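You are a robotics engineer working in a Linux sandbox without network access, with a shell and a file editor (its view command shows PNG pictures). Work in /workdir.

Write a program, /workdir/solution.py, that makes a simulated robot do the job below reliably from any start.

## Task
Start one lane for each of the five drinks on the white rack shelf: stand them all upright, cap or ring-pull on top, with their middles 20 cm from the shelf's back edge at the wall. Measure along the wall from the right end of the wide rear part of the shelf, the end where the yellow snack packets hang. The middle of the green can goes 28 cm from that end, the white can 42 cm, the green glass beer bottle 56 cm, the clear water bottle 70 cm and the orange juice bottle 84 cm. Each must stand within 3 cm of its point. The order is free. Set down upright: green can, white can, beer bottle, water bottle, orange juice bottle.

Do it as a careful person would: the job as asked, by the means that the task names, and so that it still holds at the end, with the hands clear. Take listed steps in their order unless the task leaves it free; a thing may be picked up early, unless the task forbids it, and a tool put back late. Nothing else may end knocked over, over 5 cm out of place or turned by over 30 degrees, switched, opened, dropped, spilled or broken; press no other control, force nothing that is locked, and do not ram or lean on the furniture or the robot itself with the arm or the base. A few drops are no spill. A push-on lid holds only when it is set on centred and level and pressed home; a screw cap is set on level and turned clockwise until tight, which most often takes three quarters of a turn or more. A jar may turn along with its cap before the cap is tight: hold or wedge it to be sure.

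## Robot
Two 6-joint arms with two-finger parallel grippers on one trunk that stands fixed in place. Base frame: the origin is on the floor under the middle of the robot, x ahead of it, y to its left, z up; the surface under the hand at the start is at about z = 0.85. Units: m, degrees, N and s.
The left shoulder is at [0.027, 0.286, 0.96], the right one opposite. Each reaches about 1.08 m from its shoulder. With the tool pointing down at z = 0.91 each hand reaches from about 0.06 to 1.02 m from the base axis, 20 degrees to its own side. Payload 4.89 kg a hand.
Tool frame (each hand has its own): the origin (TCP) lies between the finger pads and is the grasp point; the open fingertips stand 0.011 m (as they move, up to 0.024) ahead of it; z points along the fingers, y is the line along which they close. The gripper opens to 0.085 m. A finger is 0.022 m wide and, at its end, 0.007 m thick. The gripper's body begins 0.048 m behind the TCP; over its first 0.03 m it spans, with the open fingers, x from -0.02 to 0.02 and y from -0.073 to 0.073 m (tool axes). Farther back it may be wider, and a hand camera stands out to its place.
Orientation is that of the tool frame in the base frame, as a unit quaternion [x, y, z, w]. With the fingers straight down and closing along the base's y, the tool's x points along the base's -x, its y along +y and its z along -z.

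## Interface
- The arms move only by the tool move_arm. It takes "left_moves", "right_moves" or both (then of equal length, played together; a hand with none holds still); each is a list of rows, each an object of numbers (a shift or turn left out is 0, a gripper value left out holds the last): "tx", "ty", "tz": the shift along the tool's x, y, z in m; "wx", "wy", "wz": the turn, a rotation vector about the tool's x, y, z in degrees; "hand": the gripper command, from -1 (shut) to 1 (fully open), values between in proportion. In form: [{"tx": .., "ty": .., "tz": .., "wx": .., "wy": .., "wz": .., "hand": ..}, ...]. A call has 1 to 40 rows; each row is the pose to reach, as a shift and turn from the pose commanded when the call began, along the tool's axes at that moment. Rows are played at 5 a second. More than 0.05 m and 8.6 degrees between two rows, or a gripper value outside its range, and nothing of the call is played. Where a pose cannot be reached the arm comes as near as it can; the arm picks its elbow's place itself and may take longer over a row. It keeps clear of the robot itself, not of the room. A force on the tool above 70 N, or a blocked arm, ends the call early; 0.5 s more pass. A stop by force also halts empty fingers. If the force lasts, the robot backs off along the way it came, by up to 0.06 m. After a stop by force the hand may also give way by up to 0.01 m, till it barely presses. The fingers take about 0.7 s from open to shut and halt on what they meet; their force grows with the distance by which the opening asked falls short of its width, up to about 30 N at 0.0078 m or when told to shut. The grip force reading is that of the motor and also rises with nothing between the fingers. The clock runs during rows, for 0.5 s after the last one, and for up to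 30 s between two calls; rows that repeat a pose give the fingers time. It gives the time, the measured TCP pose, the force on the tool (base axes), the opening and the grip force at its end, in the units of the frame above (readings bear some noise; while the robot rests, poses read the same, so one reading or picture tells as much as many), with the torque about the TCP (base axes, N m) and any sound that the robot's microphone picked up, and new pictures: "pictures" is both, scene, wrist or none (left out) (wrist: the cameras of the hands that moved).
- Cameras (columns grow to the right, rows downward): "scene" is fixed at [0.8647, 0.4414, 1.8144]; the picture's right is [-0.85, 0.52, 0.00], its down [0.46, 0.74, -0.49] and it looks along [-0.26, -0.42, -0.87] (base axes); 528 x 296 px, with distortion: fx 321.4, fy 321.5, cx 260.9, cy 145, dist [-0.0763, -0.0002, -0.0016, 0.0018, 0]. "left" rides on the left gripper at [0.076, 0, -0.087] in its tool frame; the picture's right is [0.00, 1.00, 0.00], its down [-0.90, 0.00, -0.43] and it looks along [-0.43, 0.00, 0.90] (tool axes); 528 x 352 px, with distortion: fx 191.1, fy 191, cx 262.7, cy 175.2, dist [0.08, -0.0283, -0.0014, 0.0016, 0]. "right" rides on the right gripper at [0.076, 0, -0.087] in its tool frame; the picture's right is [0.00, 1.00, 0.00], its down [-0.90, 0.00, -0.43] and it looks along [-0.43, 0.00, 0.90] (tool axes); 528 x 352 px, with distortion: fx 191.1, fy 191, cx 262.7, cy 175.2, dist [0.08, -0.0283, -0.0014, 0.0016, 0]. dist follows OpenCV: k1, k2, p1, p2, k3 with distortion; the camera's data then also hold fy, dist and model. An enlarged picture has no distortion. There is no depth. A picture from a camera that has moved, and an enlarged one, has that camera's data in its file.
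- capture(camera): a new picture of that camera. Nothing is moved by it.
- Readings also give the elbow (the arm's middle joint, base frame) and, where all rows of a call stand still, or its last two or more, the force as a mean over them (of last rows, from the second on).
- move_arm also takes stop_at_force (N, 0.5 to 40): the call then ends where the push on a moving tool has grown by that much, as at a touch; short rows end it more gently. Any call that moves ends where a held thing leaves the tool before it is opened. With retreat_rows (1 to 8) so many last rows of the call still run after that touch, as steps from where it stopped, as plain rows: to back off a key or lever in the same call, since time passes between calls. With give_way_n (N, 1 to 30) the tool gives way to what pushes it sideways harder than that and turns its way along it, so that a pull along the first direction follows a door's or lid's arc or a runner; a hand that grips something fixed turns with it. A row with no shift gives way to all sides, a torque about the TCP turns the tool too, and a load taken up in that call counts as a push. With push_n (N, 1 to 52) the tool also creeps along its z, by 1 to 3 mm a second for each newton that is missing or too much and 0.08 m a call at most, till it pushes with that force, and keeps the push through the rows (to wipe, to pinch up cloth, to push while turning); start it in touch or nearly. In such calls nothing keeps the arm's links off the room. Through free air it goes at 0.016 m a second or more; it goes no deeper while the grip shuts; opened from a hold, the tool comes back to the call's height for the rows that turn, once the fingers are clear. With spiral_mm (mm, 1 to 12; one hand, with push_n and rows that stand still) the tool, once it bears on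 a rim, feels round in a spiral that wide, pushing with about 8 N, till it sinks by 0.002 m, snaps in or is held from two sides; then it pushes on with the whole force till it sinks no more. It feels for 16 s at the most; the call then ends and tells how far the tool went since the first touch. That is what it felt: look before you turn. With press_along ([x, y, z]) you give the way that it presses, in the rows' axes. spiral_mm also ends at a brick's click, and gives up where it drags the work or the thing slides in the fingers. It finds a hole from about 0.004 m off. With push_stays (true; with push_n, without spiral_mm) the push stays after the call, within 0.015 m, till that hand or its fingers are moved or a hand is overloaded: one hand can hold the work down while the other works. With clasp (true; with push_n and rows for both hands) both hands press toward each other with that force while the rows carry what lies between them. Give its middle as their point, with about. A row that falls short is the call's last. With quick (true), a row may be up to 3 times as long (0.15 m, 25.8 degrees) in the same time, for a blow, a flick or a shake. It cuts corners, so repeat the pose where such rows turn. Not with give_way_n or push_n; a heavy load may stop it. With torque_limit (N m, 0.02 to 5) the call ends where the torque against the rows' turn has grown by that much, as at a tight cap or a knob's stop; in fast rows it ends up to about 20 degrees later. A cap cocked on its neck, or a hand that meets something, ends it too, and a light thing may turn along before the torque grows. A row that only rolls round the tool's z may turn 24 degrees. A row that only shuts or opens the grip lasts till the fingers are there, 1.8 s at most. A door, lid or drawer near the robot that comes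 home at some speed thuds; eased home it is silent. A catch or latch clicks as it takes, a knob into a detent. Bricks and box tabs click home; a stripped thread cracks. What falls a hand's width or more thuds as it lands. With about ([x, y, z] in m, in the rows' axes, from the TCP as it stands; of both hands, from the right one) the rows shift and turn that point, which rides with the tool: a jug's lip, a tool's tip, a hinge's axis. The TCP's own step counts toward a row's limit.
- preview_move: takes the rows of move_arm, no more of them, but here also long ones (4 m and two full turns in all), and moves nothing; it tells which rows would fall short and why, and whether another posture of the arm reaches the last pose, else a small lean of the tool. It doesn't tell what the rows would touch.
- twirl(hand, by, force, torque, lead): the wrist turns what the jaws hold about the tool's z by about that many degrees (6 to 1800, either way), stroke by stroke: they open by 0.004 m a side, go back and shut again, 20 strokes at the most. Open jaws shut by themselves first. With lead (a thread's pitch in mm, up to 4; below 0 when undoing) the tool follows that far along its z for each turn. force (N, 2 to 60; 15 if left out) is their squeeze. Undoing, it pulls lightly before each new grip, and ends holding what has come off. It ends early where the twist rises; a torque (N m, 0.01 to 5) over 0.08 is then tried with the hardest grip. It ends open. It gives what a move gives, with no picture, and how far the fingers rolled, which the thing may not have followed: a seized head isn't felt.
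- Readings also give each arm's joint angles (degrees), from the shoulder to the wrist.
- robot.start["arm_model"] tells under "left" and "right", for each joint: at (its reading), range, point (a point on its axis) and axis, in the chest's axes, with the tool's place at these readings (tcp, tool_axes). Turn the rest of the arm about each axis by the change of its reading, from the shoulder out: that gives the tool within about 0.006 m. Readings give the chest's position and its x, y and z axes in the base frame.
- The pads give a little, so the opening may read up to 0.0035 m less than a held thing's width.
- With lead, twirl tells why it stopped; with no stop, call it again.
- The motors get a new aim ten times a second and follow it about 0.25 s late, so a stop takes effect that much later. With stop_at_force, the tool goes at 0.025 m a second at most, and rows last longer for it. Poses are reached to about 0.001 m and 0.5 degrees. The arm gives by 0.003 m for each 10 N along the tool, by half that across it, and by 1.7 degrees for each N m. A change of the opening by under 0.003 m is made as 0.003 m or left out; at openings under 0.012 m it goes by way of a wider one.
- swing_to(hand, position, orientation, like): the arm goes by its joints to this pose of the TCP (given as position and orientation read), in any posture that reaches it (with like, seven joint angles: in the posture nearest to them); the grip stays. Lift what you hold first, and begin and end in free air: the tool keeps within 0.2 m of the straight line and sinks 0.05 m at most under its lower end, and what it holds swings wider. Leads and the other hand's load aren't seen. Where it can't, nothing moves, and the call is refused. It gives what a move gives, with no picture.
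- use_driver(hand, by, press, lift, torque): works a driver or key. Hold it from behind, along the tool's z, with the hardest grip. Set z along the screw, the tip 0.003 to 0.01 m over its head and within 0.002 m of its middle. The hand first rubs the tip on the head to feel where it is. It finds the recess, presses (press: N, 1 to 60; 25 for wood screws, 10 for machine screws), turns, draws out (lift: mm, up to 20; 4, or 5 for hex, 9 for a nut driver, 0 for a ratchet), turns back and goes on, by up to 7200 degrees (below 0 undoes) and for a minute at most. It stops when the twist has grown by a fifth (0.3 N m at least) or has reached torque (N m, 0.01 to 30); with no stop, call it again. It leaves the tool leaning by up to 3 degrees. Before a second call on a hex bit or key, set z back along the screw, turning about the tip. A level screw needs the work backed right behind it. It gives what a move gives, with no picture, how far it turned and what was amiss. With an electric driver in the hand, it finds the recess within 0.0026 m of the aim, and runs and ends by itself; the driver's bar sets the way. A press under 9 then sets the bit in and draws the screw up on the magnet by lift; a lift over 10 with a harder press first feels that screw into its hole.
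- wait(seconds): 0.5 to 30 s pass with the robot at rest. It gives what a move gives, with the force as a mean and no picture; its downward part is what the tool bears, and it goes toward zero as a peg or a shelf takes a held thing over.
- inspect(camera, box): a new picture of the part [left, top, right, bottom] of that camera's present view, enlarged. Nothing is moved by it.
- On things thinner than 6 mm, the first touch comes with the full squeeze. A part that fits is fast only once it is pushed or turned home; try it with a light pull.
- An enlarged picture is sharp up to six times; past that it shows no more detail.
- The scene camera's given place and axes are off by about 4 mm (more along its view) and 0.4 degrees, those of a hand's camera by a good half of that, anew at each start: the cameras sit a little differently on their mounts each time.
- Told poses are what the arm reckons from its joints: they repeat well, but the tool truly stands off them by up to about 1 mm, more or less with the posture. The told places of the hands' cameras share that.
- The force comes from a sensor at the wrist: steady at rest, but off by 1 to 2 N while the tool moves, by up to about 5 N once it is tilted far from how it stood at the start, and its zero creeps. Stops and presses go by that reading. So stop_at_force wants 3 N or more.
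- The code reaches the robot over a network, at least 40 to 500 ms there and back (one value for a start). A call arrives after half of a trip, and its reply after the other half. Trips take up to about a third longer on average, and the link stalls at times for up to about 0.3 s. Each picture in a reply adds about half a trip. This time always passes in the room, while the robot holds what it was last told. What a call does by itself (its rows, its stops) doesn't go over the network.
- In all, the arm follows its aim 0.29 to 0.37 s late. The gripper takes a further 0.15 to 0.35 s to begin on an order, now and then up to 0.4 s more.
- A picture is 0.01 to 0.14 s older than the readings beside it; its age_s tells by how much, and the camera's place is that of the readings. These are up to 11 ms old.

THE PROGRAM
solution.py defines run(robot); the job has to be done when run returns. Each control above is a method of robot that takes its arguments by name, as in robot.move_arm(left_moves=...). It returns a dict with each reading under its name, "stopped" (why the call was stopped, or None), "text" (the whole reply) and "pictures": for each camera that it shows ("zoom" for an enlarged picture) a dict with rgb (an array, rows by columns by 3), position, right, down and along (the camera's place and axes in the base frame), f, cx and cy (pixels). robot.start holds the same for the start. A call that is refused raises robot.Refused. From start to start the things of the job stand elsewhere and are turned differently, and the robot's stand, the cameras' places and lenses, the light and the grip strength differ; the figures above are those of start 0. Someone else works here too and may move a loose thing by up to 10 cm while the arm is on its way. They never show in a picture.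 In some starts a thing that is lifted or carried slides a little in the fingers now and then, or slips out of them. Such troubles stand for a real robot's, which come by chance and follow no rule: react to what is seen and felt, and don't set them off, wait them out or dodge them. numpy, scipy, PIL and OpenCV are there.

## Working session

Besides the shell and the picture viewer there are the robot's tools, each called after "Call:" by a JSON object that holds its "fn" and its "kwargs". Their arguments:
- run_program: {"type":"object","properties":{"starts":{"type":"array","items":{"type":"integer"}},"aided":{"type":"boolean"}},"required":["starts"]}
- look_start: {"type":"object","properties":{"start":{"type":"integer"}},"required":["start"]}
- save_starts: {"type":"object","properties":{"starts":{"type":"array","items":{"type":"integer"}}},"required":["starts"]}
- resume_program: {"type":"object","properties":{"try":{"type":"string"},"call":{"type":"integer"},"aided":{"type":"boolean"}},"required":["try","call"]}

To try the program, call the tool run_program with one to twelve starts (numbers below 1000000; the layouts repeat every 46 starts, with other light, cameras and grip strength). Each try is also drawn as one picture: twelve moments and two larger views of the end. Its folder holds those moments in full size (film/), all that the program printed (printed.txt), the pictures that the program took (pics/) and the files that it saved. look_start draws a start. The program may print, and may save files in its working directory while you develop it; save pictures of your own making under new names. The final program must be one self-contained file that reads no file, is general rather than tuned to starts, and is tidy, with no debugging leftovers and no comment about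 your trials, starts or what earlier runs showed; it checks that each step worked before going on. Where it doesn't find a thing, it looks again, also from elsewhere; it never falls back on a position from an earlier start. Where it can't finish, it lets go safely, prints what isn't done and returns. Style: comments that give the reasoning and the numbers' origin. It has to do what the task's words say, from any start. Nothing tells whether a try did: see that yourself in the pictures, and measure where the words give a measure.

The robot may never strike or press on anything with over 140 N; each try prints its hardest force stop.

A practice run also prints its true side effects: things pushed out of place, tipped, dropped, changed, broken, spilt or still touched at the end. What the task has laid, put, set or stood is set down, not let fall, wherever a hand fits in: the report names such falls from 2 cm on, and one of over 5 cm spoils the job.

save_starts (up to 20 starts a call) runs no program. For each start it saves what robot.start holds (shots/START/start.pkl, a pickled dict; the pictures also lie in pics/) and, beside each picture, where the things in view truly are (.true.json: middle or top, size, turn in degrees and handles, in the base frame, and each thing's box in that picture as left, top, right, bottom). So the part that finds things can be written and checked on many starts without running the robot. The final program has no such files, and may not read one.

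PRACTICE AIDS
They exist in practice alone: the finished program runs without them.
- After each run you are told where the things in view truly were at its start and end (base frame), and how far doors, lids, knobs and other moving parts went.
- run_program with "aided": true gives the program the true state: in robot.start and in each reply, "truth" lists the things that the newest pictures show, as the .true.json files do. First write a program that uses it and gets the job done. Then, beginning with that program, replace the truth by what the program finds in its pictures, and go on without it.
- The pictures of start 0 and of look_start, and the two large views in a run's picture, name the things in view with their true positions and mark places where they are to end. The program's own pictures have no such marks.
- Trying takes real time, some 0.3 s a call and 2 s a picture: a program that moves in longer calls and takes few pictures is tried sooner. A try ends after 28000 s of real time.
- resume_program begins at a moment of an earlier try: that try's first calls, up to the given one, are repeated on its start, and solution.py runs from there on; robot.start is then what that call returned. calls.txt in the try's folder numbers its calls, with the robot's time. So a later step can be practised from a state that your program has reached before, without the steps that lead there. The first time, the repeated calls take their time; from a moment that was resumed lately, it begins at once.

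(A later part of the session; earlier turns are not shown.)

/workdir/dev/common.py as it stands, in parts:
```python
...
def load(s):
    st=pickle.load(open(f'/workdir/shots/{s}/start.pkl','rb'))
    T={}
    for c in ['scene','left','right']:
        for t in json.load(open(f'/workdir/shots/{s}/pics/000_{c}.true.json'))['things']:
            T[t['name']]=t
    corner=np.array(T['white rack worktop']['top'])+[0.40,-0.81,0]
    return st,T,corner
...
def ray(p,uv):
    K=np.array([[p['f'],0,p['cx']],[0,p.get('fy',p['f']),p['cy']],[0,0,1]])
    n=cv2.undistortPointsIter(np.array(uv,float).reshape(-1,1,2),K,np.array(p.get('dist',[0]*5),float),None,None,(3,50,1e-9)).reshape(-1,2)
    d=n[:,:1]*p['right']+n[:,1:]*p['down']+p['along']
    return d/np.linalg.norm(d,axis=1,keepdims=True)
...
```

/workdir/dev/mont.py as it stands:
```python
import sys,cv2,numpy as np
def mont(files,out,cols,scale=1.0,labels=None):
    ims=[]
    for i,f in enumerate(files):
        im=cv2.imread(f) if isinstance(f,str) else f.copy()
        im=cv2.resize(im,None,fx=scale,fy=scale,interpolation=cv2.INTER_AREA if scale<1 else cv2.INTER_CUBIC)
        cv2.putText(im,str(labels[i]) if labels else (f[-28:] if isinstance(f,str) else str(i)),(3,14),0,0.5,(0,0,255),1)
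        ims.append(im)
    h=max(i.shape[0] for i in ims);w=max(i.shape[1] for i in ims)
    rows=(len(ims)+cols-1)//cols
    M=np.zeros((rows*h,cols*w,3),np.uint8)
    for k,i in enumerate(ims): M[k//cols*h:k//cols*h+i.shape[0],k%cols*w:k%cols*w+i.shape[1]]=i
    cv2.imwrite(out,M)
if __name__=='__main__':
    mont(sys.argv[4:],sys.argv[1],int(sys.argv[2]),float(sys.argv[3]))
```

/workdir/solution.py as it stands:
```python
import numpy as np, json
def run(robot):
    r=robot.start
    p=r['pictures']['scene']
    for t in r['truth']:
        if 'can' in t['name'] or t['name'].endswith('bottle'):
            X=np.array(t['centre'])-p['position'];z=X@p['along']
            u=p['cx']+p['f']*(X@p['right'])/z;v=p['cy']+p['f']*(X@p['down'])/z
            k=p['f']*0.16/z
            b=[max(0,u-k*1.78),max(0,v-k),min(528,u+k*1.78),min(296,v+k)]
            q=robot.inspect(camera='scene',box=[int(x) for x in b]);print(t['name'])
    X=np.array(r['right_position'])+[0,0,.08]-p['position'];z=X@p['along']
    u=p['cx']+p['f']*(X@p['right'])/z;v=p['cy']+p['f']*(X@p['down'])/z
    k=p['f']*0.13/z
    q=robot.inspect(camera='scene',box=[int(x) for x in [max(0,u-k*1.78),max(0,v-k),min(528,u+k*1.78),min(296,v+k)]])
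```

View /workdir/dev/m1.png

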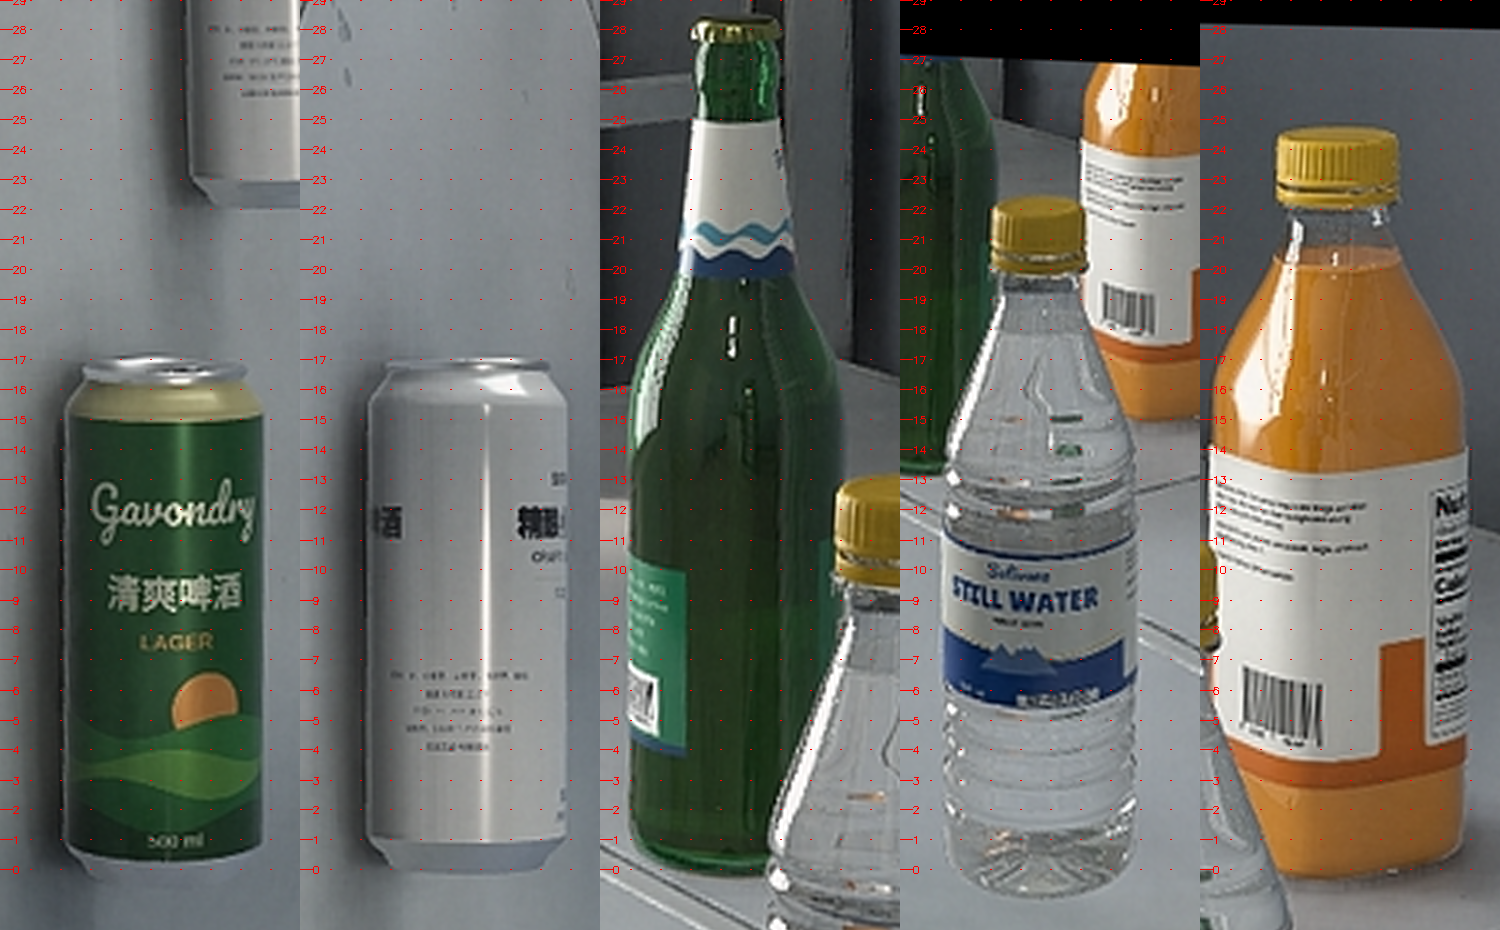

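View /workdir/runs/004_start6/pics/006_zoom.png

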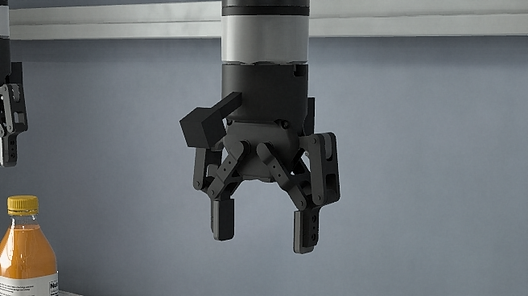

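```bash
cd /workdir/dev; python3 - <<'E'
from common import *
def tri(obs):
    A=np.zeros((3,3));b=np.zeros(3)
    for s,uv in obs:
        p=load(s)[0]['pictures']['scene'];d=ray(p,uv)[0];M=np.eye(3)-np.outer(d,d);A+=M;b+=M@p['position']
    return np.linalg.solve(A,b)
for s,uv in [(18,(131,249)),(15,(371,88)),(8,(921-528,762-592)),(19,(916-528,713-592))]:
    p=load(s)[0]['pictures']['scene'];d=ray(p,uv)[0];print(p['position']+d*(0.8-p['position'][2])/d[2])
for s,uv in [(18,(52,72)),(18,(30,60)),(18,(83,78))]:
    p=load(s)[0]['pictures']['scene'];d=ray(p,uv)[0];print(p['position']+d*(0-p['position'][1])/d[1])
E
mkdir -p parts; cat > parts/a_head.py <<'E'
"""Stand five drinks upright in a row on the rack shelf, each at the head of its lane.

The hand cameras find the shelf's outline and the drinks by laying known shapes over their
pictures. Each drink is then moved by a plan that is checked against the arms' reach and
everything around: standing ones are taken at the top, lying ones round the middle and
turned upright. Every step is checked, and the loop works from what is seen, so a drink
that was shifted or lost is simply found and taken again.

Units are metres and radians, in the robot's base frame. A pose is a 4 x 4 matrix. The place
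of a drink is [x, y, z, heading, tilt]: its middle, and its axis (foot to cap) leaning by
tilt from the vertical toward the compass direction heading.
"""
from collections import namedtuple
from dataclasses import dataclass
from itertools import product

import cv2
import numpy as np
from scipy.sparse.csgraph import dijkstra
from scipy.spatial.distance import cdist
from scipy.spatial.transform import Rotation, Slerp

# ---------------------------------------------------------------- the job and its things

SHELF_Z = 0.85          # from the robot's description
LANE_DEPTH = 0.20       # from the task: the row's distance from the back edge
NEAR_ENOUGH = 0.018     # the task's 3 cm, less what the cameras and the shelf fit may be off
CARRY_HEIGHT = 0.02     # clears the 14 mm bottle opener, and a drop from here does no harm
LYING = np.pi / 2
UP = np.array([0.0, 0.0, 1.0])


@dataclass(eq=False)
class Drink:
    """Heights run from the foot. Shapes and colours are read off enlarged side views."""
    name: str
    lane: float             # from the task: distance from the shelf's right end
    profile: tuple          # (height, radius) along the outline
    bands: tuple            # (from height, to height, colour)
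    top_grip: float         # where it is held standing: the pads stay above the shoulder
    body_grip: float        # where it is held lying: just above its centre of mass
    place: np.ndarray = None

    @property
    def height(self):
        return self.profile[-1][0]

    @property
    def radius(self):
        return max(r for _, r in self.profile)

    @property
    def standing(self):
        return self.place[4] < LYING / 2

    def radius_at(self, heights):
        return np.interp(heights, *np.transpose(self.profile))

    def resting(self, x, y, heading, tilt, lift=0.0):
        """Places at which the lowest point is `lift` above the shelf."""
        z = SHELF_Z + lift + self.height / 2 * np.abs(np.cos(tilt)) + self.radius * np.abs(np.sin(tilt))
        return np.stack(np.broadcast_arrays(x, y, z, heading, tilt), axis=-1)

    def balls(self, places):
        """Centres and radii of a chain of balls that fills the drink at these places."""
        heights = np.linspace(0.02, self.height - 0.01, 12)
        offsets = (heights - self.height / 2)[:, None] * axis_of(places)[..., None, :]
        return places[..., None, :3] + offsets, self.radius_at(heights) + 0.003


def make_drinks():
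    can = ((0, .024), (.008, .033), (.153, .033), (.164, .027), (.167, .027))
    beer = ((0, .033), (.006, .0365), (.14, .0365), (.165, .033), (.195, .0195), (.245, .0135),
            (.269, .0135), (.271, .0155), (.276, .0145))
    water = ((0, .028), (.008, .032), (.135, .032), (.16, .025), (.185, .014), (.196, .013),
             (.198, .016), (.216, .016))
    # The juice bottle is a rounded square, 37 mm to its faces and 44 mm to its corners.
    juice = ((0, .036), (.01, .04), (.15, .04), (.175, .032), (.205, .019), (.216, .017),
             (.218, .0205), (.236, .0205))
    # Bottles come first: once they stand in the row, the low sweep that rights a can has room.
    return [
        Drink("orange juice bottle", 0.84, juice,
              ((.005, .038, "orange"), (.14, .195, "orange"), (.22, .236, "yellow")), .227, .105),
        Drink("water bottle", 0.70, water, ((.06, .076, "blue"), (.2, .216, "yellow")), .208, .095),
        Drink("beer bottle", 0.56, beer,
              ((.005, .1, "green"), (.1, .19, "green"), (.215, .243, "white"), (.25, .276, "olive")),
              .252, .115),
        Drink("white can", 0.42, can, ((.01, .16, "white"),), .143, .088),
        Drink("green can", 0.28, can, ((.01, .08, "green"), (.08, .148, "green")), .143, .088),
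    ]


class Trouble(Exception):
    """A step didn't work out; the job looks again and goes on from what it sees."""


# ---------------------------------------------------------------- geometry

def unit(vectors):
    return vectors / np.maximum(np.linalg.norm(vectors, axis=-1, keepdims=True), 1e-9)


def dot(a, b):
    return np.einsum("...i,...i->...", a, b)


def wrap(angle):
    return (angle + np.pi) % (2 * np.pi) - np.pi


def make_pose(position, rotation):
    pose = np.zeros(np.shape(position)[:-1] + (4, 4))
    pose[..., :3, :3], pose[..., :3, 3], pose[..., 3, 3] = rotation, position, 1.0
    return pose


def pose_of(places):
    """The frame of a drink: origin at its middle, z toward its cap, y level."""
    return make_pose(places[..., :3], Rotation.from_euler("ZY", places[..., 3:]).as_matrix())


def axis_of(places):
    heading, tilt = places[..., 3], places[..., 4]
    return np.stack([np.sin(tilt) * np.cos(heading), np.sin(tilt) * np.sin(heading), np.cos(tilt)], -1)


def backed_off(pose, distances):
    """The tool's pose drawn back along its fingers."""
    return pose @ make_pose(np.multiply.outer(distances, -UP), np.eye(3))


def grid(*axes):
    return np.stack(np.meshgrid(*axes, indexing="ij"), -1).reshape(-1, len(axes))


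class Shelf:
    """The shelf's own measure: `out` from the back edge, `along` the wall from the right end.

    The rack's sizes were measured in calibrated pictures. Where it stands is found anew.
    """
    LENGTH, REAR_DEPTH = 1.50, 0.50
    DEPTH, FRONT_FROM, FRONT_TO = 0.79, 0.19, 1.43

    def __init__(self, x, y, yaw):
        self.corner = np.array([x, y])
        self.axes = np.array([[-np.cos(yaw), -np.sin(yaw)], [-np.sin(yaw), np.cos(yaw)]])

    def to_base(self, out_along):
        return self.corner + np.asarray(out_along) @ self.axes

    def measure(self, points):
        return np.moveaxis((points[..., :2] - self.corner) @ self.axes.T, -1, 0)

    def goal(self, drink):
        return self.to_base([LANE_DEPTH, drink.lane])

    def inset(self, points):
        """How far the points are inside the shelf's outline."""
        out, along = self.measure(points)
        rear = np.minimum.reduce([out, self.REAR_DEPTH - out, along, self.LENGTH - along])
        front = np.minimum.reduce([out, self.DEPTH - out, along - self.FRONT_FROM, self.FRONT_TO - along])
        return np.maximum(rear, front)

    def rack_distance(self, points):
        """Distance from the wall with its 5 cm beam, and from the posts and rails at both ends."""
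        out, along = self.measure(points)
        to_end = np.minimum(along, self.LENGTH - along) - 0.02
        ends = np.hypot(np.maximum(to_end, 0), np.maximum(out - self.REAR_DEPTH - 0.04, 0))
        return np.minimum(out - 0.05, ends)


E
cat > parts/c_arm.py <<'E'
# ---------------------------------------------------------------- the arms

class Arm:
    """Kinematics and outer shape of one arm; the left is the mirror image of the right."""
    # Link lengths, from the joint axes in robot.start["arm_model"].
    UPPER, FORE, OFFSET, WRIST, TOOL = 0.425, 0.392, 0.134, 0.100, 0.242
    # Balls (x, y, z, radius in the tool frame) round the open fingers, their knuckles and the camera.
    HAND = np.array([(0, side * y, z, r) for side in (-1, 1) for y, z, r in
                     ((.044, .006, .012), (.047, -.015, .014), (.053, -.04, .022), (.051, -.07, .024))]
                    + [(.082, 0, -.1, .025), (.055, 0, -.11, .015)])

    def __init__(self, name, start):
        model = start["arm_model"][name]
        self.name = name
        self.side = 1 if name == "right" else -1
        self.base = np.add(model["point"][0], start["chest position"])
        # The third of the seven listed joints is a placeholder that never moves.
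        self.limits = np.radians(np.delete(model["range"], 2, axis=0))
        self.read(start)

    def read(self, reply):
        turn = Rotation.from_quat(reply[self.name + "_orientation"])
        self.pose = make_pose(reply[self.name + "_position"], turn.as_matrix())
        self.joints = np.radians(np.delete(reply[self.name + "_joint angles"], 2))
        self.width = reply[self.name + "_grip_width"]
        self.force = np.array(reply[self.name + "_force"])

    def bearing(self, point):
        """The compass direction in which the arm points when its hand is over the point."""
        x, y = np.moveaxis(point[..., :2] - self.base[:2], -1, 0)
        return np.arctan2(y, x) - self.side * np.arcsin(self.OFFSET / np.maximum(np.hypot(x, y), self.OFFSET))

    def _plane(self, bearing):
        ahead = np.stack([np.cos(bearing), np.sin(bearing), 0 * bearing], -1)
        return ahead, self.side * np.cross(UP, ahead)

    def forward(self, joints):
        """For rows of joint angles: the tool's poses, and centres and radii of balls round the arm."""
        ahead, inward = self._plane(self.side * joints[:, 0])
        _, shoulder, bend, nod, swing, roll = joints.T[..., None]
        elbow = self.base + self.UPPER * (np.sin(shoulder) * ahead + np.cos(shoulder) * UP)
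        wrist = elbow + self.FORE * (np.sin(shoulder + bend) * ahead + np.cos(shoulder + bend) * UP)
        pitch = shoulder + bend - nod
        link = np.cos(pitch) * ahead - np.sin(pitch) * UP
        centre = wrist + self.OFFSET * inward + self.WRIST * link
        z = np.cos(swing) * inward - np.sin(swing) * (np.sin(pitch) * ahead + np.cos(pitch) * UP)
        x = -np.cos(roll) * link - self.side * np.sin(roll) * np.cross(z, link)
        poses = make_pose(centre + self.TOOL * z, np.stack([x, np.cross(z, x), z], -1))
        # Upper arm, elbow, forearm, two wrist housings and the gripper's body, sized from pictures.
        tubes = ((self.base + .138 * inward, elbow + .138 * inward, .065, 8),
                 (elbow, elbow + .1 * inward, .068, 3),
                 (elbow, wrist, .048, 11),
                 (wrist - .015 * inward, wrist + .1 * inward, .046, 4),
                 (centre - .12 * link, centre - .03 * link, .046, 4),
                 (centre - .02 * z, centre + .152 * z, .044, 7))
        hand = poses[:, None, :3, 3] + np.einsum("nij,kj->nki", poses[:, :3, :3], self.HAND[:, :3])
        centres = np.concatenate([np.linspace(a, b, n, axis=1) for a, b, _, n in tubes] + [hand], axis=1)
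        radii = np.concatenate([np.full(n, r) for _, _, r, n in tubes] + [self.HAND[:, 3]])
        return poses, centres, radii

    UPPER_BALLS, END_BALLS = slice(0, 8), slice(26, None)

    def inverse(self, poses):
        """Joint angles for rows of poses, elbow up and wrist as at the start."""
        x, z = poses[:, :3, 0], poses[:, :3, 2]
        centre = poses[:, :3, 3] - self.TOOL * z
        bearing = self.bearing(centre)
        ahead, inward = self._plane(bearing)
        swing = np.arccos(np.clip(dot(z, inward), -1, 1))
        pitch = np.arctan2(-dot(z, ahead), -z[:, 2])
        link = np.cos(pitch)[:, None] * ahead - np.sin(pitch)[:, None] * UP
        wrist = centre - self.WRIST * link - self.base
        out, up = dot(wrist, ahead), wrist[:, 2]
        # A pose out of reach comes back with a straight elbow, which `comfortable` rejects.
        bend = np.arccos(np.clip((out ** 2 + up ** 2 - self.UPPER ** 2 - self.FORE ** 2)
                                 / (2 * self.UPPER * self.FORE), -1, 1))
        shoulder = np.arctan2(out, up) - np.arctan2(self.FORE * np.sin(bend),
                                                    self.UPPER + self.FORE * np.cos(bend))
        roll = np.arctan2(-self.side * dot(x, np.cross(z, link)), -dot(x, link))
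        return np.stack([self.side * bearing, shoulder, bend, shoulder + bend - pitch, swing, roll], -1)

    def comfortable(self, joints):
        """Inside the joints' ranges, and off the straight elbow and wrist where the arm lurches."""
        spare = np.radians(4)
        inside = (joints > self.limits[:, 0] + spare) & (joints < self.limits[:, 1] - spare)
        return inside.all(axis=1) & (joints[:, 2] > np.radians(18)) & (np.sin(joints[:, 4]) > 0.35)


# ---------------------------------------------------------------- planning

STAND_OFF = 0.085       # this far back along the fingers, the open hand is 3 cm clear of the drink
ROOMY, TIGHT = 0.025, 0.01      # gaps to keep; the tight one is still twice the error of sight

Plan = namedtuple("Plan", "drink arm grip start end gap")


def ball_gap(centres, radii, other_centres, other_radii):
    """For each row of centres, the least gap between its balls and the other, fixed balls."""
    gaps = (cdist(centres.reshape(-1, 3), other_centres) - other_radii).min(axis=1)
    return (gaps.reshape(len(centres), -1) - radii).min(axis=1)


def find_way(start, end, low, high, scale, room, gap):
    """A dense list of states from start to end on which room(states) keeps the gap, or None.

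    If the straight line is blocked, the shortest way through random states between low and
    high is taken. `scale` turns each coordinate into the metres of motion that it causes.
    """
    ends = np.array([start, end])
    room_at_ends = np.maximum(room(ends), -0.03) - 0.002

    def free(states):
        # An end may itself be a tight spot; the gap asked for grows with the distance from it.
        wanted = (room_at_ends + 0.15 * cdist(states * scale, ends * scale)).min(axis=1)
        return room(states) >= np.minimum(wanted, gap)

    def line(a, b):
        return np.linspace(a, b, int(np.linalg.norm((b - a) * scale) / 0.01) + 2)

    if free(line(start, end)).all():
        return line(start, end)
    nodes = np.random.default_rng(0).uniform(low, high, (400, len(start)))
    nodes = np.vstack([ends, nodes[free(nodes)][:150]])
    # Long hops cost a little extra: they are the ones most likely to be blocked.
    costs = cdist(nodes * scale, nodes * scale) ** 1.3
    cleared = set()
    for _ in range(120):
        before = dijkstra(costs, indices=1, return_predecessors=True)[1]
        if before[0] < 0:
            break
        hops = [(0, before[0])]
        while hops[-1][1] != 1:
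            hops.append((hops[-1][1], before[hops[-1][1]]))
        for a, b in hops:
            if (a, b) not in cleared and not free(line(nodes[a], nodes[b])).all():
                costs[a, b] = costs[b, a] = 0
                break
            cleared.add((a, b))
        else:
            return np.vstack([line(nodes[a], nodes[b]) for a, b in hops])
    return None


def make_grip(drink, height, pitch, camera_side):
    """The tool's pose in the drink's frame.

    With the drink upright the fingers point along its heading and `pitch` below the level.
    camera_side is -1 with the camera under the hand, 1 with it on top.
    """
    z = np.array([np.cos(pitch), 0, -np.sin(pitch)])
    x = camera_side * np.array([np.sin(pitch), 0, np.cos(pitch)])
    back = 0.0
    if height == drink.body_grip:
        # The palm's edge (48 mm behind the TCP, 20 mm aside) stays 5 mm off the drink's wall.
        back = drink.radius + 0.005 - (0.048 * np.cos(pitch) - 0.02 * np.sin(pitch))
    return make_pose([-back, 0, height - drink.height / 2], np.stack([x, np.cross(z, x), z], -1))


class Planner:
    """Finds grips and ways that the arms can reach and that touch nothing."""
    # The camera mast between the shoulders, measured in the scene pictures.
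    MAST = np.linspace([-0.09, 0, 0.8], [-0.09, 0, 1.6], 12), np.linspace(0.04, 0.10, 12)

    def __init__(self, arms, drinks, shelf):
        self.arms, self.drinks, self.shelf = arms, drinks, shelf

    def obstacles(self, arm, but=None):
        balls = [self.MAST] + [d.balls(d.place) for d in self.drinks if d is not but and d.place is not None]
        for other in self.arms:
            if other is not arm:
                _, centres, radii = other.forward(other.joints[None])
                balls.append((centres[0], radii + 0.02))
        return [np.concatenate(part) for part in zip(*balls)]

    def room(self, arm, joints, but=None):
        """The least gap round the arm for rows of joint angles; -1 where it can't be."""
        _, centres, radii = arm.forward(joints)
        end, upper = arm.END_BALLS, arm.UPPER_BALLS
        own = np.linalg.norm(centres[:, end, None] - centres[:, None, upper], axis=-1)
        gaps = [ball_gap(centres, radii, *self.obstacles(arm, but)),
                (self.shelf.rack_distance(centres) - radii).min(axis=1),
                (own - radii[end, None] - radii[upper]).min(axis=(1, 2)),
                # The shelf's height is known well, so half the gap is enough there.
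                2 * (centres[..., 2] - radii - SHELF_Z).min(axis=1)]
        return np.where(arm.comfortable(joints), np.min(gaps, axis=0), -1.0)

    def reach(self, arm, pose, gap):
        """Tool poses that bring the empty hand to the pose, or None."""
        start, end = arm.joints, arm.inverse(pose[None])[0]
        spread = np.array([0.4, 0.6, 0.5, 0.6, 0.3, 0.2])
        way = find_way(start, end, np.minimum(start, end) - spread, np.maximum(start, end) + spread,
                       np.array([0.7, 0.7, 0.5, 0.25, 0.25, 0.1]), lambda q: self.room(arm, q), gap)
        return None if way is None else arm.forward(way)[0]

    def carry(self, plan):
        """Tool poses that take the held drink to its end, low over the shelf, or None."""
        drink, arm = plan.drink, plan.arm

        def room(states):
            places = drink.resting(*states.T, lift=CARRY_HEIGHT)
            centres, radii = drink.balls(places)
            return np.min([self.room(arm, arm.inverse(pose_of(places) @ plan.grip), drink),
                           ball_gap(centres, radii, *self.obstacles(arm, drink)),
                           (self.shelf.rack_distance(centres) - radii).min(axis=1),
                           self.shelf.inset(places) - 0.02], axis=0)

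        start, end = np.delete(plan.start, 2), np.delete(plan.end, 2)
        spread = np.array([0.2, 0.25, 0.4, 0.0])
        way = find_way(start, end, np.minimum(start, end) - spread, np.maximum(start, end) + spread,
                       np.array([1, 1, 0.15, 0.2]), room, plan.gap)
        if way is None:
            return None
        poses = pose_of(drink.resting(*way.T, lift=CARRY_HEIGHT)) @ plan.grip
        # A jump in the joints means that the wrist would have to roll through its stop.
        return poses if np.abs(np.diff(arm.inverse(poses), axis=0)).max() < 0.5 else None

    def stances(self, drink, arm, grip, place, gap):
        """(cost, place) for each heading at which the open hand can go in to the place and out."""
        headings = [place[3]]
        if place[4] < LYING / 2:
            headings = arm.bearing(place) + np.radians(np.arange(-75, 76, 15))
        places = drink.resting(place[0], place[1], np.array(headings), place[4])
        poses = backed_off((pose_of(places) @ grip)[:, None], np.linspace(0, STAND_OFF, 5))
        joints = arm.inverse(poses.reshape(-1, 4, 4))
        rooms = self.room(arm, joints, drink).reshape(len(places), -1).min(axis=1)
        _, _, bend, _, swing, roll = joints[::5].T
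        # Best is a wrist near the middle of its travel, a bent elbow and 5 cm of room.
        costs = (0.3 * np.abs(roll) + np.abs(np.cos(swing)) + 2 * np.maximum(0.8 - bend, 0)
                 + 40 * np.maximum(0.05 - rooms, 0))
        return [(cost, place) for cost, place, room in zip(costs, places, rooms) if room >= gap]

    def plan(self, drink, target, gap):
        """The best way to bring the drink to the target place, or None."""
        if ball_gap(*drink.balls(target[None]), *self.obstacles(None, drink))[0] < gap:
            return None
        if drink.standing and target[4] == 0:
            # Leaning the hand 30 degrees outward gives the reach that the row needs.
            holds = [(0.0, drink.top_grip, 60), (0.3, drink.top_grip, 45), (0.3, drink.top_grip, 80)]
        else:
            # At 25 degrees the wrist clears the shelf once the drink is upright, and the pads
            # still reach its widest part.
            holds = [(0.0, drink.body_grip, 25)]
        options = []
        for arm, (cost, height, pitch), camera_side in product(self.arms, holds, (-1, 1)):
            grip = make_grip(drink, height, np.radians(pitch), camera_side)
            if camera_side == 1 and height == drink.body_grip:
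                continue        # the camera would touch the drink's upper part
            starts = self.stances(drink, arm, grip, drink.place, gap)
            ends = self.stances(drink, arm, grip, target, gap) if starts else []
            pairs = [(cost + a + b + 0.2 * abs(start[3] - end[3]), Plan(drink, arm, grip, start, end, gap))
                     for (a, start), (b, end) in product(starts, ends)]
            options += sorted(pairs, key=lambda pair: pair[0])[:2]
        for _, plan in sorted(options, key=lambda pair: pair[0])[:6]:
            ready = backed_off(pose_of(plan.start) @ plan.grip, STAND_OFF)
            if self.carry(plan) is not None and self.reach(plan.arm, ready, gap) is not None:
                return plan
        return None


E
cat > t_kin.py <<'E'
from common import *
import time
exec(open('parts/a_head.py').read()+open('parts/c_arm.py').read())
N={'orange juice bottle':'orange juice bottle','water bottle':'water bottle','beer bottle':'beer bottle','white can':'wheat beer can','green can':'lager can'}
for s in range(20):
    st,T,c=load(s)
    arms=[Arm(n,st) for n in('left','right')]
    if s<2:
      for a in arms:
        P=a.forward(a.joints[None])[0];print(np.abs(P[0]-a.pose).max(0).round(4),np.degrees(a.inverse(a.pose[None])-a.joints).round(2))
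    for a in arms:
        a.joints=a.inverse(make_pose([.45,.35 if a.side<0 else -.25,1.35],np.diag([-1,1,-1]))[None])[0]
    D=make_drinks();sh=Shelf(c[0],c[1],0)
    for d in D:
        t=T[N[d.name]];d.place=d.resting(*t['centre'][:2],np.radians(128),np.radians(t['tilt']))
    pl=Planner(arms,D,sh);todo=list(D);t0=time.time();out=[]
    while todo:
        for gap,d in product((ROOMY,TIGHT),todo):
            p=pl.plan(d,d.resting(*sh.goal(d),0,0),gap)
            if p: break
        else: out.append('STUCK '+str([d.name for d in todo]));break
        w=pl.carry(p);L=np.linalg.norm(np.diff(w[:,:2,3],axis=0),axis=1).sum()/np.linalg.norm(p.start[:2]-p.end[:2])
        out.append(f'{d.name[:5]} {p.arm.name[0]} {"" if gap==ROOMY else "TIGHT"} a{np.degrees(np.arcsin(-p.grip[2,2])):.0f} h{np.degrees(p.start[3]):.0f}>{np.degrees(p.end[3]):.0f} L{L:.1f}')
        d.place=p.end;todo.remove(d)
    print(s,round(time.time()-t0,1),' | '.join(out))
E
python3 t_kin.py
```

```text
[-0.08583518 -0.10751668  0.8       ]
[-0.10375129 -0.0070772   0.8       ]
[ 0.04315357 -0.01572705  0.8       ]
[-0.06377691  0.04373372  0.8       ]
[-0.05544347  0.          1.56089786]
[-0.08669375  0.          1.60618414]
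[0.00427542 0.         1.52324396]
[0.     0.     0.     0.0005] [[-0.01  0.07 -0.08 -0.01  0.   -0.01]]
[0.0017 0.0003 0.0017 0.0006] [[-0.01 -0.04 -0.02  0.04  0.    0.01]]
0 0.5 orang l  a60 h-9>-1 L1.0 | water l  a60 h-27>-11 L1.0 | beer  r  a60 h20>19 L1.3 | white r  a25 h128>10 L1.0 | green r  a25 h128>-0 L1.5
[0.0017 0.0002 0.0017 0.0005] [[ 0.05  0.06 -0.02 -0.05  0.    0.05]]
[0.     0.     0.     0.0003] [[ 0.03  0.05 -0.09 -0.04  0.    0.03]]
1 0.3 orang l  a60 h-3>-1 L1.0 | water l  a80 h-12>-12 L1.0 | beer  l  a60 h-20>-21 L1.0 | white r  a25 h128>10 L1.0 | green r  a25 h128>-0 L1.5
2 0.4 orang l  a60 h1>-5 L1.0 | water l  a80 h-30>-30 L1.0 | beer  r  a60 h20>16 L1.3 | white r  a25 h128>6 L1.0 | green r  a25 h128>-4 L1.1
3 0.2 orang l  a60 h13>-5 L1.0 | beer  l  a60 h-16>-24 L1.0 | water l  a60 h-14>-15 L1.0 | white r  a25 h128>6 L1.0 | green r  a25 h128>-4 L1.1
4 0.4 orang l  a80 h19>-1 L1.0 | water r  a60 h60>28 L1.0 | beer  l  a60 h-4>-21 L1.1 | white r  a25 h128>10 L1.0 | green r  a25 h128>-0 L1.5
5 0.3 orang l  a80 h6>-1 L1.0 | water l  a60 h12>3 L1.0 | beer  l  a60 h-24>-21 L1.0 | white r  a25 h128>10 L1.0 | green r  a25 h128>-0 L1.5
6 0.3 orang l  a80 h36>3 L1.0 | water r  a45 h40>31 L1.0 | beer  l  a60 h8>-18 L1.0 | white l  a25 h128>19 L1.0 | green r  a25 h128>3 L1.5
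7 0.3 orang l  a80 h8>33 L1.0 | beer  l  a60 h-7>-18 L1.0 | water l  a60 h40>7 L1.0 | white l  a25 h128>19 L1.1 | green r  a25 h128>3 L1.5
8 0.3 orang l  a60 h-19>-1 L1.0 | beer  r  a60 h27>19 L1.0 | water l  a60 h16>4 L1.0 | white r  a25 h128>10 L1.0 | green r  a25 h128>-0 L1.5
9 0.3 orang l  a60 h10>-5 L1.0 | water r  a60 h35>25 L1.0 | beer  r  a60 h27>16 L1.1 | white r  a25 h128>6 L1.0 | green r  a25 h128>-4 L1.1
10 0.3 orang l  a80 h13>-1 L1.0 | water r  a45 h40>27 L1.2 | beer  l  a60 h-16>-20 L1.0 | white r  a25 h128>10 L1.0 | green r  a25 h128>-0 L1.5
11 0.3 orang l  a60 h9>-1 L1.0 | water r  a60 h38>28 L1.0 | beer  l  a60 h-0>-21 L1.0 | white r  a25 h128>10 L1.0 | green r  a25 h128>-0 L1.5
12 0.5 orang l  a60 h-11>-1 L1.6 | water r  a60 h38>28 L1.0 | beer  r  a60 h32>20 L1.1 | white r  a25 h128>10 L1.0 | green r  a25 h128>-0 L1.5
13 0.2 beer  l  a60 h-5>-17 L1.0 | orang l  a60 h-8>2 L1.0 | water l  a60 h6>8 L1.0 | white r  a25 h128>13 L1.0 | green r  a25 h128>3 L1.5
14 0.2 orang l  a60 h5>-1 L1.0 | beer  l  a60 h-15>-21 L1.0 | water l  a60 h-45>-12 L1.0 | white r  a25 h128>10 L1.0 | green r  a25 h128>-0 L1.5
15 0.8 orang l  a60 h-9>-1 L1.0 | water l  a60 h5>3 L1.7 | beer  l  a60 h-10>-21 L1.0 | white r  a25 h128>10 L1.0 | green r  a25 h128>-0 L1.5
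16 1.0 orang l  a60 h7>-5 L1.0 | water l  a60 h-1>-15 L1.0 | beer  l  a60 h-21>-24 L1.0 | white r  a25 h128>6 L1.0 | green r  a25 h128>-4 L1.1
17 0.3 orang l  a80 h3>-5 L1.0 | water r  a60 h38>25 L1.0 | beer  l  a60 h-9>-24 L1.1 | white r  a25 h128>6 L1.0 | green r  a25 h128>-4 L1.1
18 0.3 orang l  a60 h-24>-1 L1.0 | water l  a60 h16>-12 L1.0 | beer  l  a60 h-20>-21 L1.0 | white r  a25 h128>10 L1.0 | green r  a25 h128>-0 L1.5
19 0.3 orang l  a80 h10>-31 L1.0 | water r  a45 h49>27 L1.0 | beer  l  a60 h-5>-20 L1.1 | white r  a25 h128>10 L1.0 | green r  a25 h128>-0 L1.5
```

```bash
cd /workdir/dev; cat > parts/x_job.py <<'E'
HANGING = np.diag([-1.0, 1.0, -1.0])
N={'orange juice bottle':'orange juice bottle','water bottle':'water bottle','beer bottle':'beer bottle','white can':'wheat beer can','green can':'lager can'}
def look_pose(x,y,z,lean,turn=0):
    return make_pose([x,y,z],Rotation.from_euler('ZY',[turn,-lean],degrees=True).as_matrix()@HANGING)
WATCH={'left':look_pose(.45,.36,1.33,5),'right':look_pose(.45,-.25,1.33,5)}
FAR={'left':look_pose(.66,.25,1.30,8),'right':look_pose(.66,-.2,1.30,8)}
class Job:
    def __init__(self,robot):
        self.robot=robot
        self.arms=[Arm(n,robot.start) for n in('left','right')]
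        self.drinks=make_drinks()
    def send(self,arm,poses,hand=None,**options):
        steps=np.linalg.inv(arm.pose)@poses
        turns=Rotation.from_matrix(steps[:,:3,:3]).as_rotvec(degrees=True)
        rows=[dict(zip(('tx','ty','tz','wx','wy','wz'),row.tolist())) for row in np.c_[steps[:,:3,3],turns]]
        if hand is not None:
            for r in rows: r['hand']=hand
        reply=self.robot.move_arm(**{arm.name+'_moves':rows},**options)
        for a in self.arms: a.read(reply)
        e=np.linalg.inv(arm.pose)@poses[-1]
        extra={k:v for k,v in reply.items() if not k.startswith(('left','right','chest','time','text','pictures','truth')) and v}
        print('  t',reply['time_s'],arm.name,len(rows),'miss',(1000*(arm.pose-poses[-1])[:3,3]).round(1),np.degrees(Rotation.from_matrix(e[:3,:3]).magnitude()).round(1),'w',arm.width,'F',arm.force,'T',reply[arm.name+'_ft_torque'],'g',reply[arm.name+'_finger_force'],extra)
        return reply
    def follow(self,arm,poses,speed=0.2,spin=40,**options):
        poses=np.concatenate([arm.pose[None],poses])
        turns=Rotation.from_matrix(poses[:,:3,:3])
        rows=5*np.maximum(np.linalg.norm(np.diff(poses[:,:3,3],axis=0),axis=1)/speed,np.degrees((turns[:-1].inv()*turns[1:]).magnitude())/spin)
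        along=np.r_[0,np.cumsum(rows+1e-6)]
        cuts=np.linspace(0,along[-1],int(along[-1]/34)+2)
        for a,b in zip(cuts,cuts[1:]):
            n=int(b-a)+4
            pace=np.minimum(np.minimum(np.arange(1,n+1),np.arange(n,0,-1)),3)
            at=np.minimum(a+(b-a)*np.r_[np.cumsum(pace)/pace.sum(),1],along[-1])
            points=np.transpose([np.interp(at,along,c) for c in poses[:,:3,3].T])
            reply=self.send(arm,make_pose(points,Slerp(along,turns)(at).as_matrix()),**options)
            if reply['stopped']: return reply['stopped']
    def look(self,cams=('left','right','scene'),tag=''):
        T=[]
        for c in cams: T+=self.robot.capture(camera=c)['truth']
        for t in T:
            if t['name']=='white rack worktop': self.shelf=Shelf(t['top'][0]+.4,t['top'][1]-.81,0)
        moved=False
        for d in self.drinks:
            for t in T:
                if t['name']==N[d.name]:
                    new=d.resting(*t['centre'][:2],np.radians(t['yaw']+(90 if 'white' in d.name else -90)),LYING*(t['tilt']>45));new[3]=wrap(new[3])
                    if d.place is not None and np.linalg.norm(new[:2]-d.place[:2])>0.004 or tag.endswith(d.name): print('  LOOK',tag,d.name,t['centre'],t['yaw'],t['tilt'],t['foot_top_z'],'was',d.place.round(3))
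                    moved|=d.place is not None and np.linalg.norm(new[:2]-d.place[:2])>0.004
                    d.place=new;break
        return moved
    def goto(self,arm,pose):
        w=self.planner.reach(arm,pose,ROOMY)
        self.follow(arm,w)
    def move(self,p):
        arm,d=p.arm,p.drink
        print('MOVE',d.name,arm.name,np.degrees(np.arcsin(-p.grip[2,2])).round())
        g=pose_of(p.start)@p.grip
        self.goto(arm,backed_off(g,STAND_OFF))
        if self.look(tag='ready'): return
        self.follow(arm,g[None],0.08)
        self.look([arm.name],'in')
        self.send(arm,arm.pose[None].repeat(2,0),hand=-1)
        up=g.copy();up[2,3]+=CARRY_HEIGHT
        self.follow(arm,up[None],0.05)
        self.look([arm.name],'lifted '+d.name)
        s=self.follow(arm,self.planner.carry(p),0.1,30)
        self.look(tag='carried '+d.name)
        e=pose_of(p.end)@p.grip;e[2,3]-=0.012
        if not s: self.follow(arm,e[None],0.012,stop_at_force=4)
        self.send(arm,arm.pose[None].repeat(2,0))
        self.send(arm,arm.pose[None].repeat(2,0),hand=1)
        self.follow(arm,backed_off(arm.pose,STAND_OFF)[None],0.08)
        self.look([arm.name],'left '+d.name)
    def run(self):
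        for a in self.arms:
            p=a.pose.copy();p[2,3]=1.28
            self.follow(a,np.array([p,FAR[a.name]]))
        self.look(['left','right'])
        for a in self.arms: self.follow(a,WATCH[a.name][None])
        self.look()
        self.planner=Planner(self.arms,self.drinks,self.shelf)
        for _ in range(10):
            todo=[d for d in self.drinks if not d.standing or np.linalg.norm(d.place[:2]-self.shelf.goal(d))>NEAR_ENOUGH]
            for gap,d in product((ROOMY,TIGHT),todo):
                p=self.planner.plan(d,d.resting(*self.shelf.goal(d),0,0),gap)
                if p: break
            else: break
            self.move(p)
            self.goto(p.arm,WATCH[p.arm.name])
            self.look(tag='watch')
def run(robot): Job(robot).run()
E
cat parts/a_head.py parts/c_arm.py parts/x_job.py > ../solution.py
```

```text
(no output)
```

Call:
{"fn": "run_program", "kwargs": {"starts": [0], "aided": true}}

```text
start 0: the program ran to its end; ended at 216 s after 119 calls; force stops 0; side effects: none; picture: runs/005_start0/film.png
truly, at the start (base frame, m): lager can middle [0.755, -0.365, 0.883], turned -144.0 degrees; white rack worktop top [0.66, 0.24, 0.85], turned -90.0 degrees; wheat beer can middle [0.713, -0.127, 0.883], turned 40.0 degrees; beer bottle middle [0.499, -0.122, 0.987], turned -76.0 degrees; water bottle middle [0.32, 0.136, 0.956], turned 127.0 degrees; orange juice bottle middle [0.511, 0.213, 0.966], turned 145.0 degrees; lid middle [0.511, 0.213, 1.079], turned 145.0 degrees; crown cap middle [0.499, -0.122, 1.123], turned -76.0 degrees; lid middle [0.32, 0.136, 1.06], turned 127.0 degrees; ring pull middle [0.707, -0.301, 0.882], turned to -0.0 degrees (shut 0.0, open 85.0); ring pull middle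 [0.662, -0.066, 0.884], turned to -0.0 degrees (shut 0.0, open 85.0)
truly, at the end (base frame, m): lager can middle [0.86, -0.291, 0.933], turned 135.0 degrees; white rack worktop top [0.66, 0.24, 0.85], turned -90.0 degrees; wheat beer can middle [0.86, -0.15, 0.933], turned -95.0 degrees; beer bottle middle [0.862, -0.009, 0.987], turned -80.0 degrees; water bottle middle [0.86, 0.13, 0.956], turned 144.0 degrees; orange juice bottle middle [0.86, 0.27, 0.966], turned 153.0 degrees
truly, parts that move: ring pull turns from 0 (shut) to 85 (open) degrees: -0 at the start, -0 to -0 on the way, -0 at the end; ring pull turns from 0 (shut) to 85 (open) degrees: -0 at the start, -0 to -0 on the way, -0 at the end; ring pull turns from 0 (shut) to 85 (open) degrees: -0 at the start, -0 to -0 on the way, -0 at the end; ring pull turns from 0 (shut) to 85 (open) degrees: -0 at the start, -0 to -0 on the way, -0 at the end; ring pull turns from 0 (shut) to 85 (open) degrees: -0 at the start, -0 to -0 on the way, -0 at the end; ring pull turns from 0 (shut) to 85 (open) degrees: -0 at the start, -0 to -0 on the way, -0 at the end; ring pull turns from 0 (shut) to 85 (open) degrees: -0 at the start, -0 to -0 on the way, -0 at the end; ring pull turns from 0 (shut) to 85 (open) degrees: -0 at the start, -0 to -0 on the way, -0 at the end
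ies on the row's line, as far along as the tool got", 'stopped in row 13 (right hand)': "the force on the tool changed by as much as was asked; the commanded pose now lies on the row's line, as far along as the tool got"}
  t 159.9 right 2 miss [0.1 0.  0. ] 0.0 w 0.0655 F [ 1.7 -2.3 -5.2] T [0.08, -0.01, 0.29] g 29.5 {}
  t 161.7 right 2 miss [0.  0.  0.1] 0.0 w 0.0853 F [ 1.7 -2.  -0.5] T [0.07, -0.02, 0.24] g 0.1 {}
  t 164.7 right 10 miss [ 0.5 -0.1 -0.8] 0.3 w 0.0853 F [ 2.1 -1.2 -1.3] T [0.06, -0.09, 0.14] g 0.2 {}
  LOOK left white can white can [0.86, -0.15, 0.933] -95.0 0 [0.85, 1.017] was [ 0.86  -0.15   0.934 -0.087  0.   ]
  t 171.0 right 24 miss [-0.7  0.6  0.6] 0.0 w 0.0853 F [ 0.  -0.1  0.4] T [0.0, 0.0, 0.02] g 0.1 {}
MOVE green can right 25.0
  t 177.9 right 21 miss [-0.3 -0.1 -0.5] 0.2 w 0.0853 F [-0.3 -0.5  0.6] T [0.1, 0.0, 0.03] g 0.0 {}
  t 182.6 right 10 miss [ 0.1 -0.1 -0.4] 0.3 w 0.0853 F [-0.3 -0.5  0.1] T [0.08, -0.02, 0.01] g 0.1 {}
  t 185.8 right 2 miss [ 0.  -0.2  0.2] 0.1 w 0.0655 F [ 0.3 -0.3  0.1] T [0.04, 0.0, -0.01] g 29.6 {}
  t 188.3 right 7 miss [-0.1 -0.2  0.2] 0.5 w 0.0655 F [ 0.2  0.1 -5.3] T [0.08, 0.09, -0.04] g 30.0 {}
  LOOK lifted green can green can [0.755, -0.365, 0.903] -144.0 90 [0.857, 0.95] was [ 0.755 -0.365  0.883  2.199  1.571]
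  t 196.8 right 34 miss [ 0.   1.1 -0.6] 0.4 w 0.0655 F [ 1.3 -1.9 -6.1] T [0.1, -0.09, 0.19] g 29.5 {}
  LOOK carried green can green can [0.86, -0.289, 0.953] 135.0 0 [0.869, 1.037] was [ 0.755 -0.365  0.883  2.199  1.571]
  t 201.9 right 18 miss [ 0.  -0.2 11.9] 0.2 w 0.0655 F [ 1.3 -1.6 -4.2] T [0.05, -0.12, 0.14] g 29.6 {'stopped': "stopped in row 13 (right hand): the force on the tool changed by as much as was asked; the commanded pose now lies on the row's line, as far along as the tool got", 'stopped in row 13 (right hand)': "the force on the tool changed by as much as was asked; the commanded pose now lies on the row's line, as far along as the tool got"}
  t 203.3 right 2 miss [0.1 0.  0. ] 0.1 w 0.0655 F [ 1.  -1.3 -5.3] T [0.03, -0.08, 0.11] g 29.8 {}
  t 205.2 right 2 miss [0. 0. 0.] 0.0 w 0.0853 F [ 1.3 -1.7 -1. ] T [0.06, -0.09, 0.18] g 0.1 {}
  t 208.3 right 10 miss [ 0.4  0.4 -0.2] 0.0 w 0.0853 F [ 1.9 -2.1 -1.1] T [0.11, -0.06, 0.21] g 0.1 {}
  LOOK left green can green can [0.86, -0.291, 0.933] 135.0 0 [0.85, 1.017] was [ 0.86  -0.289  0.934  0.785  0.   ]
  t 213.8 right 20 miss [-2.4  0.7 -0.9] 0.4 w 0.0853 F [ 0.6 -0.2  0.3] T [0.05, 0.08, -0.02] g 0.0 {}
```

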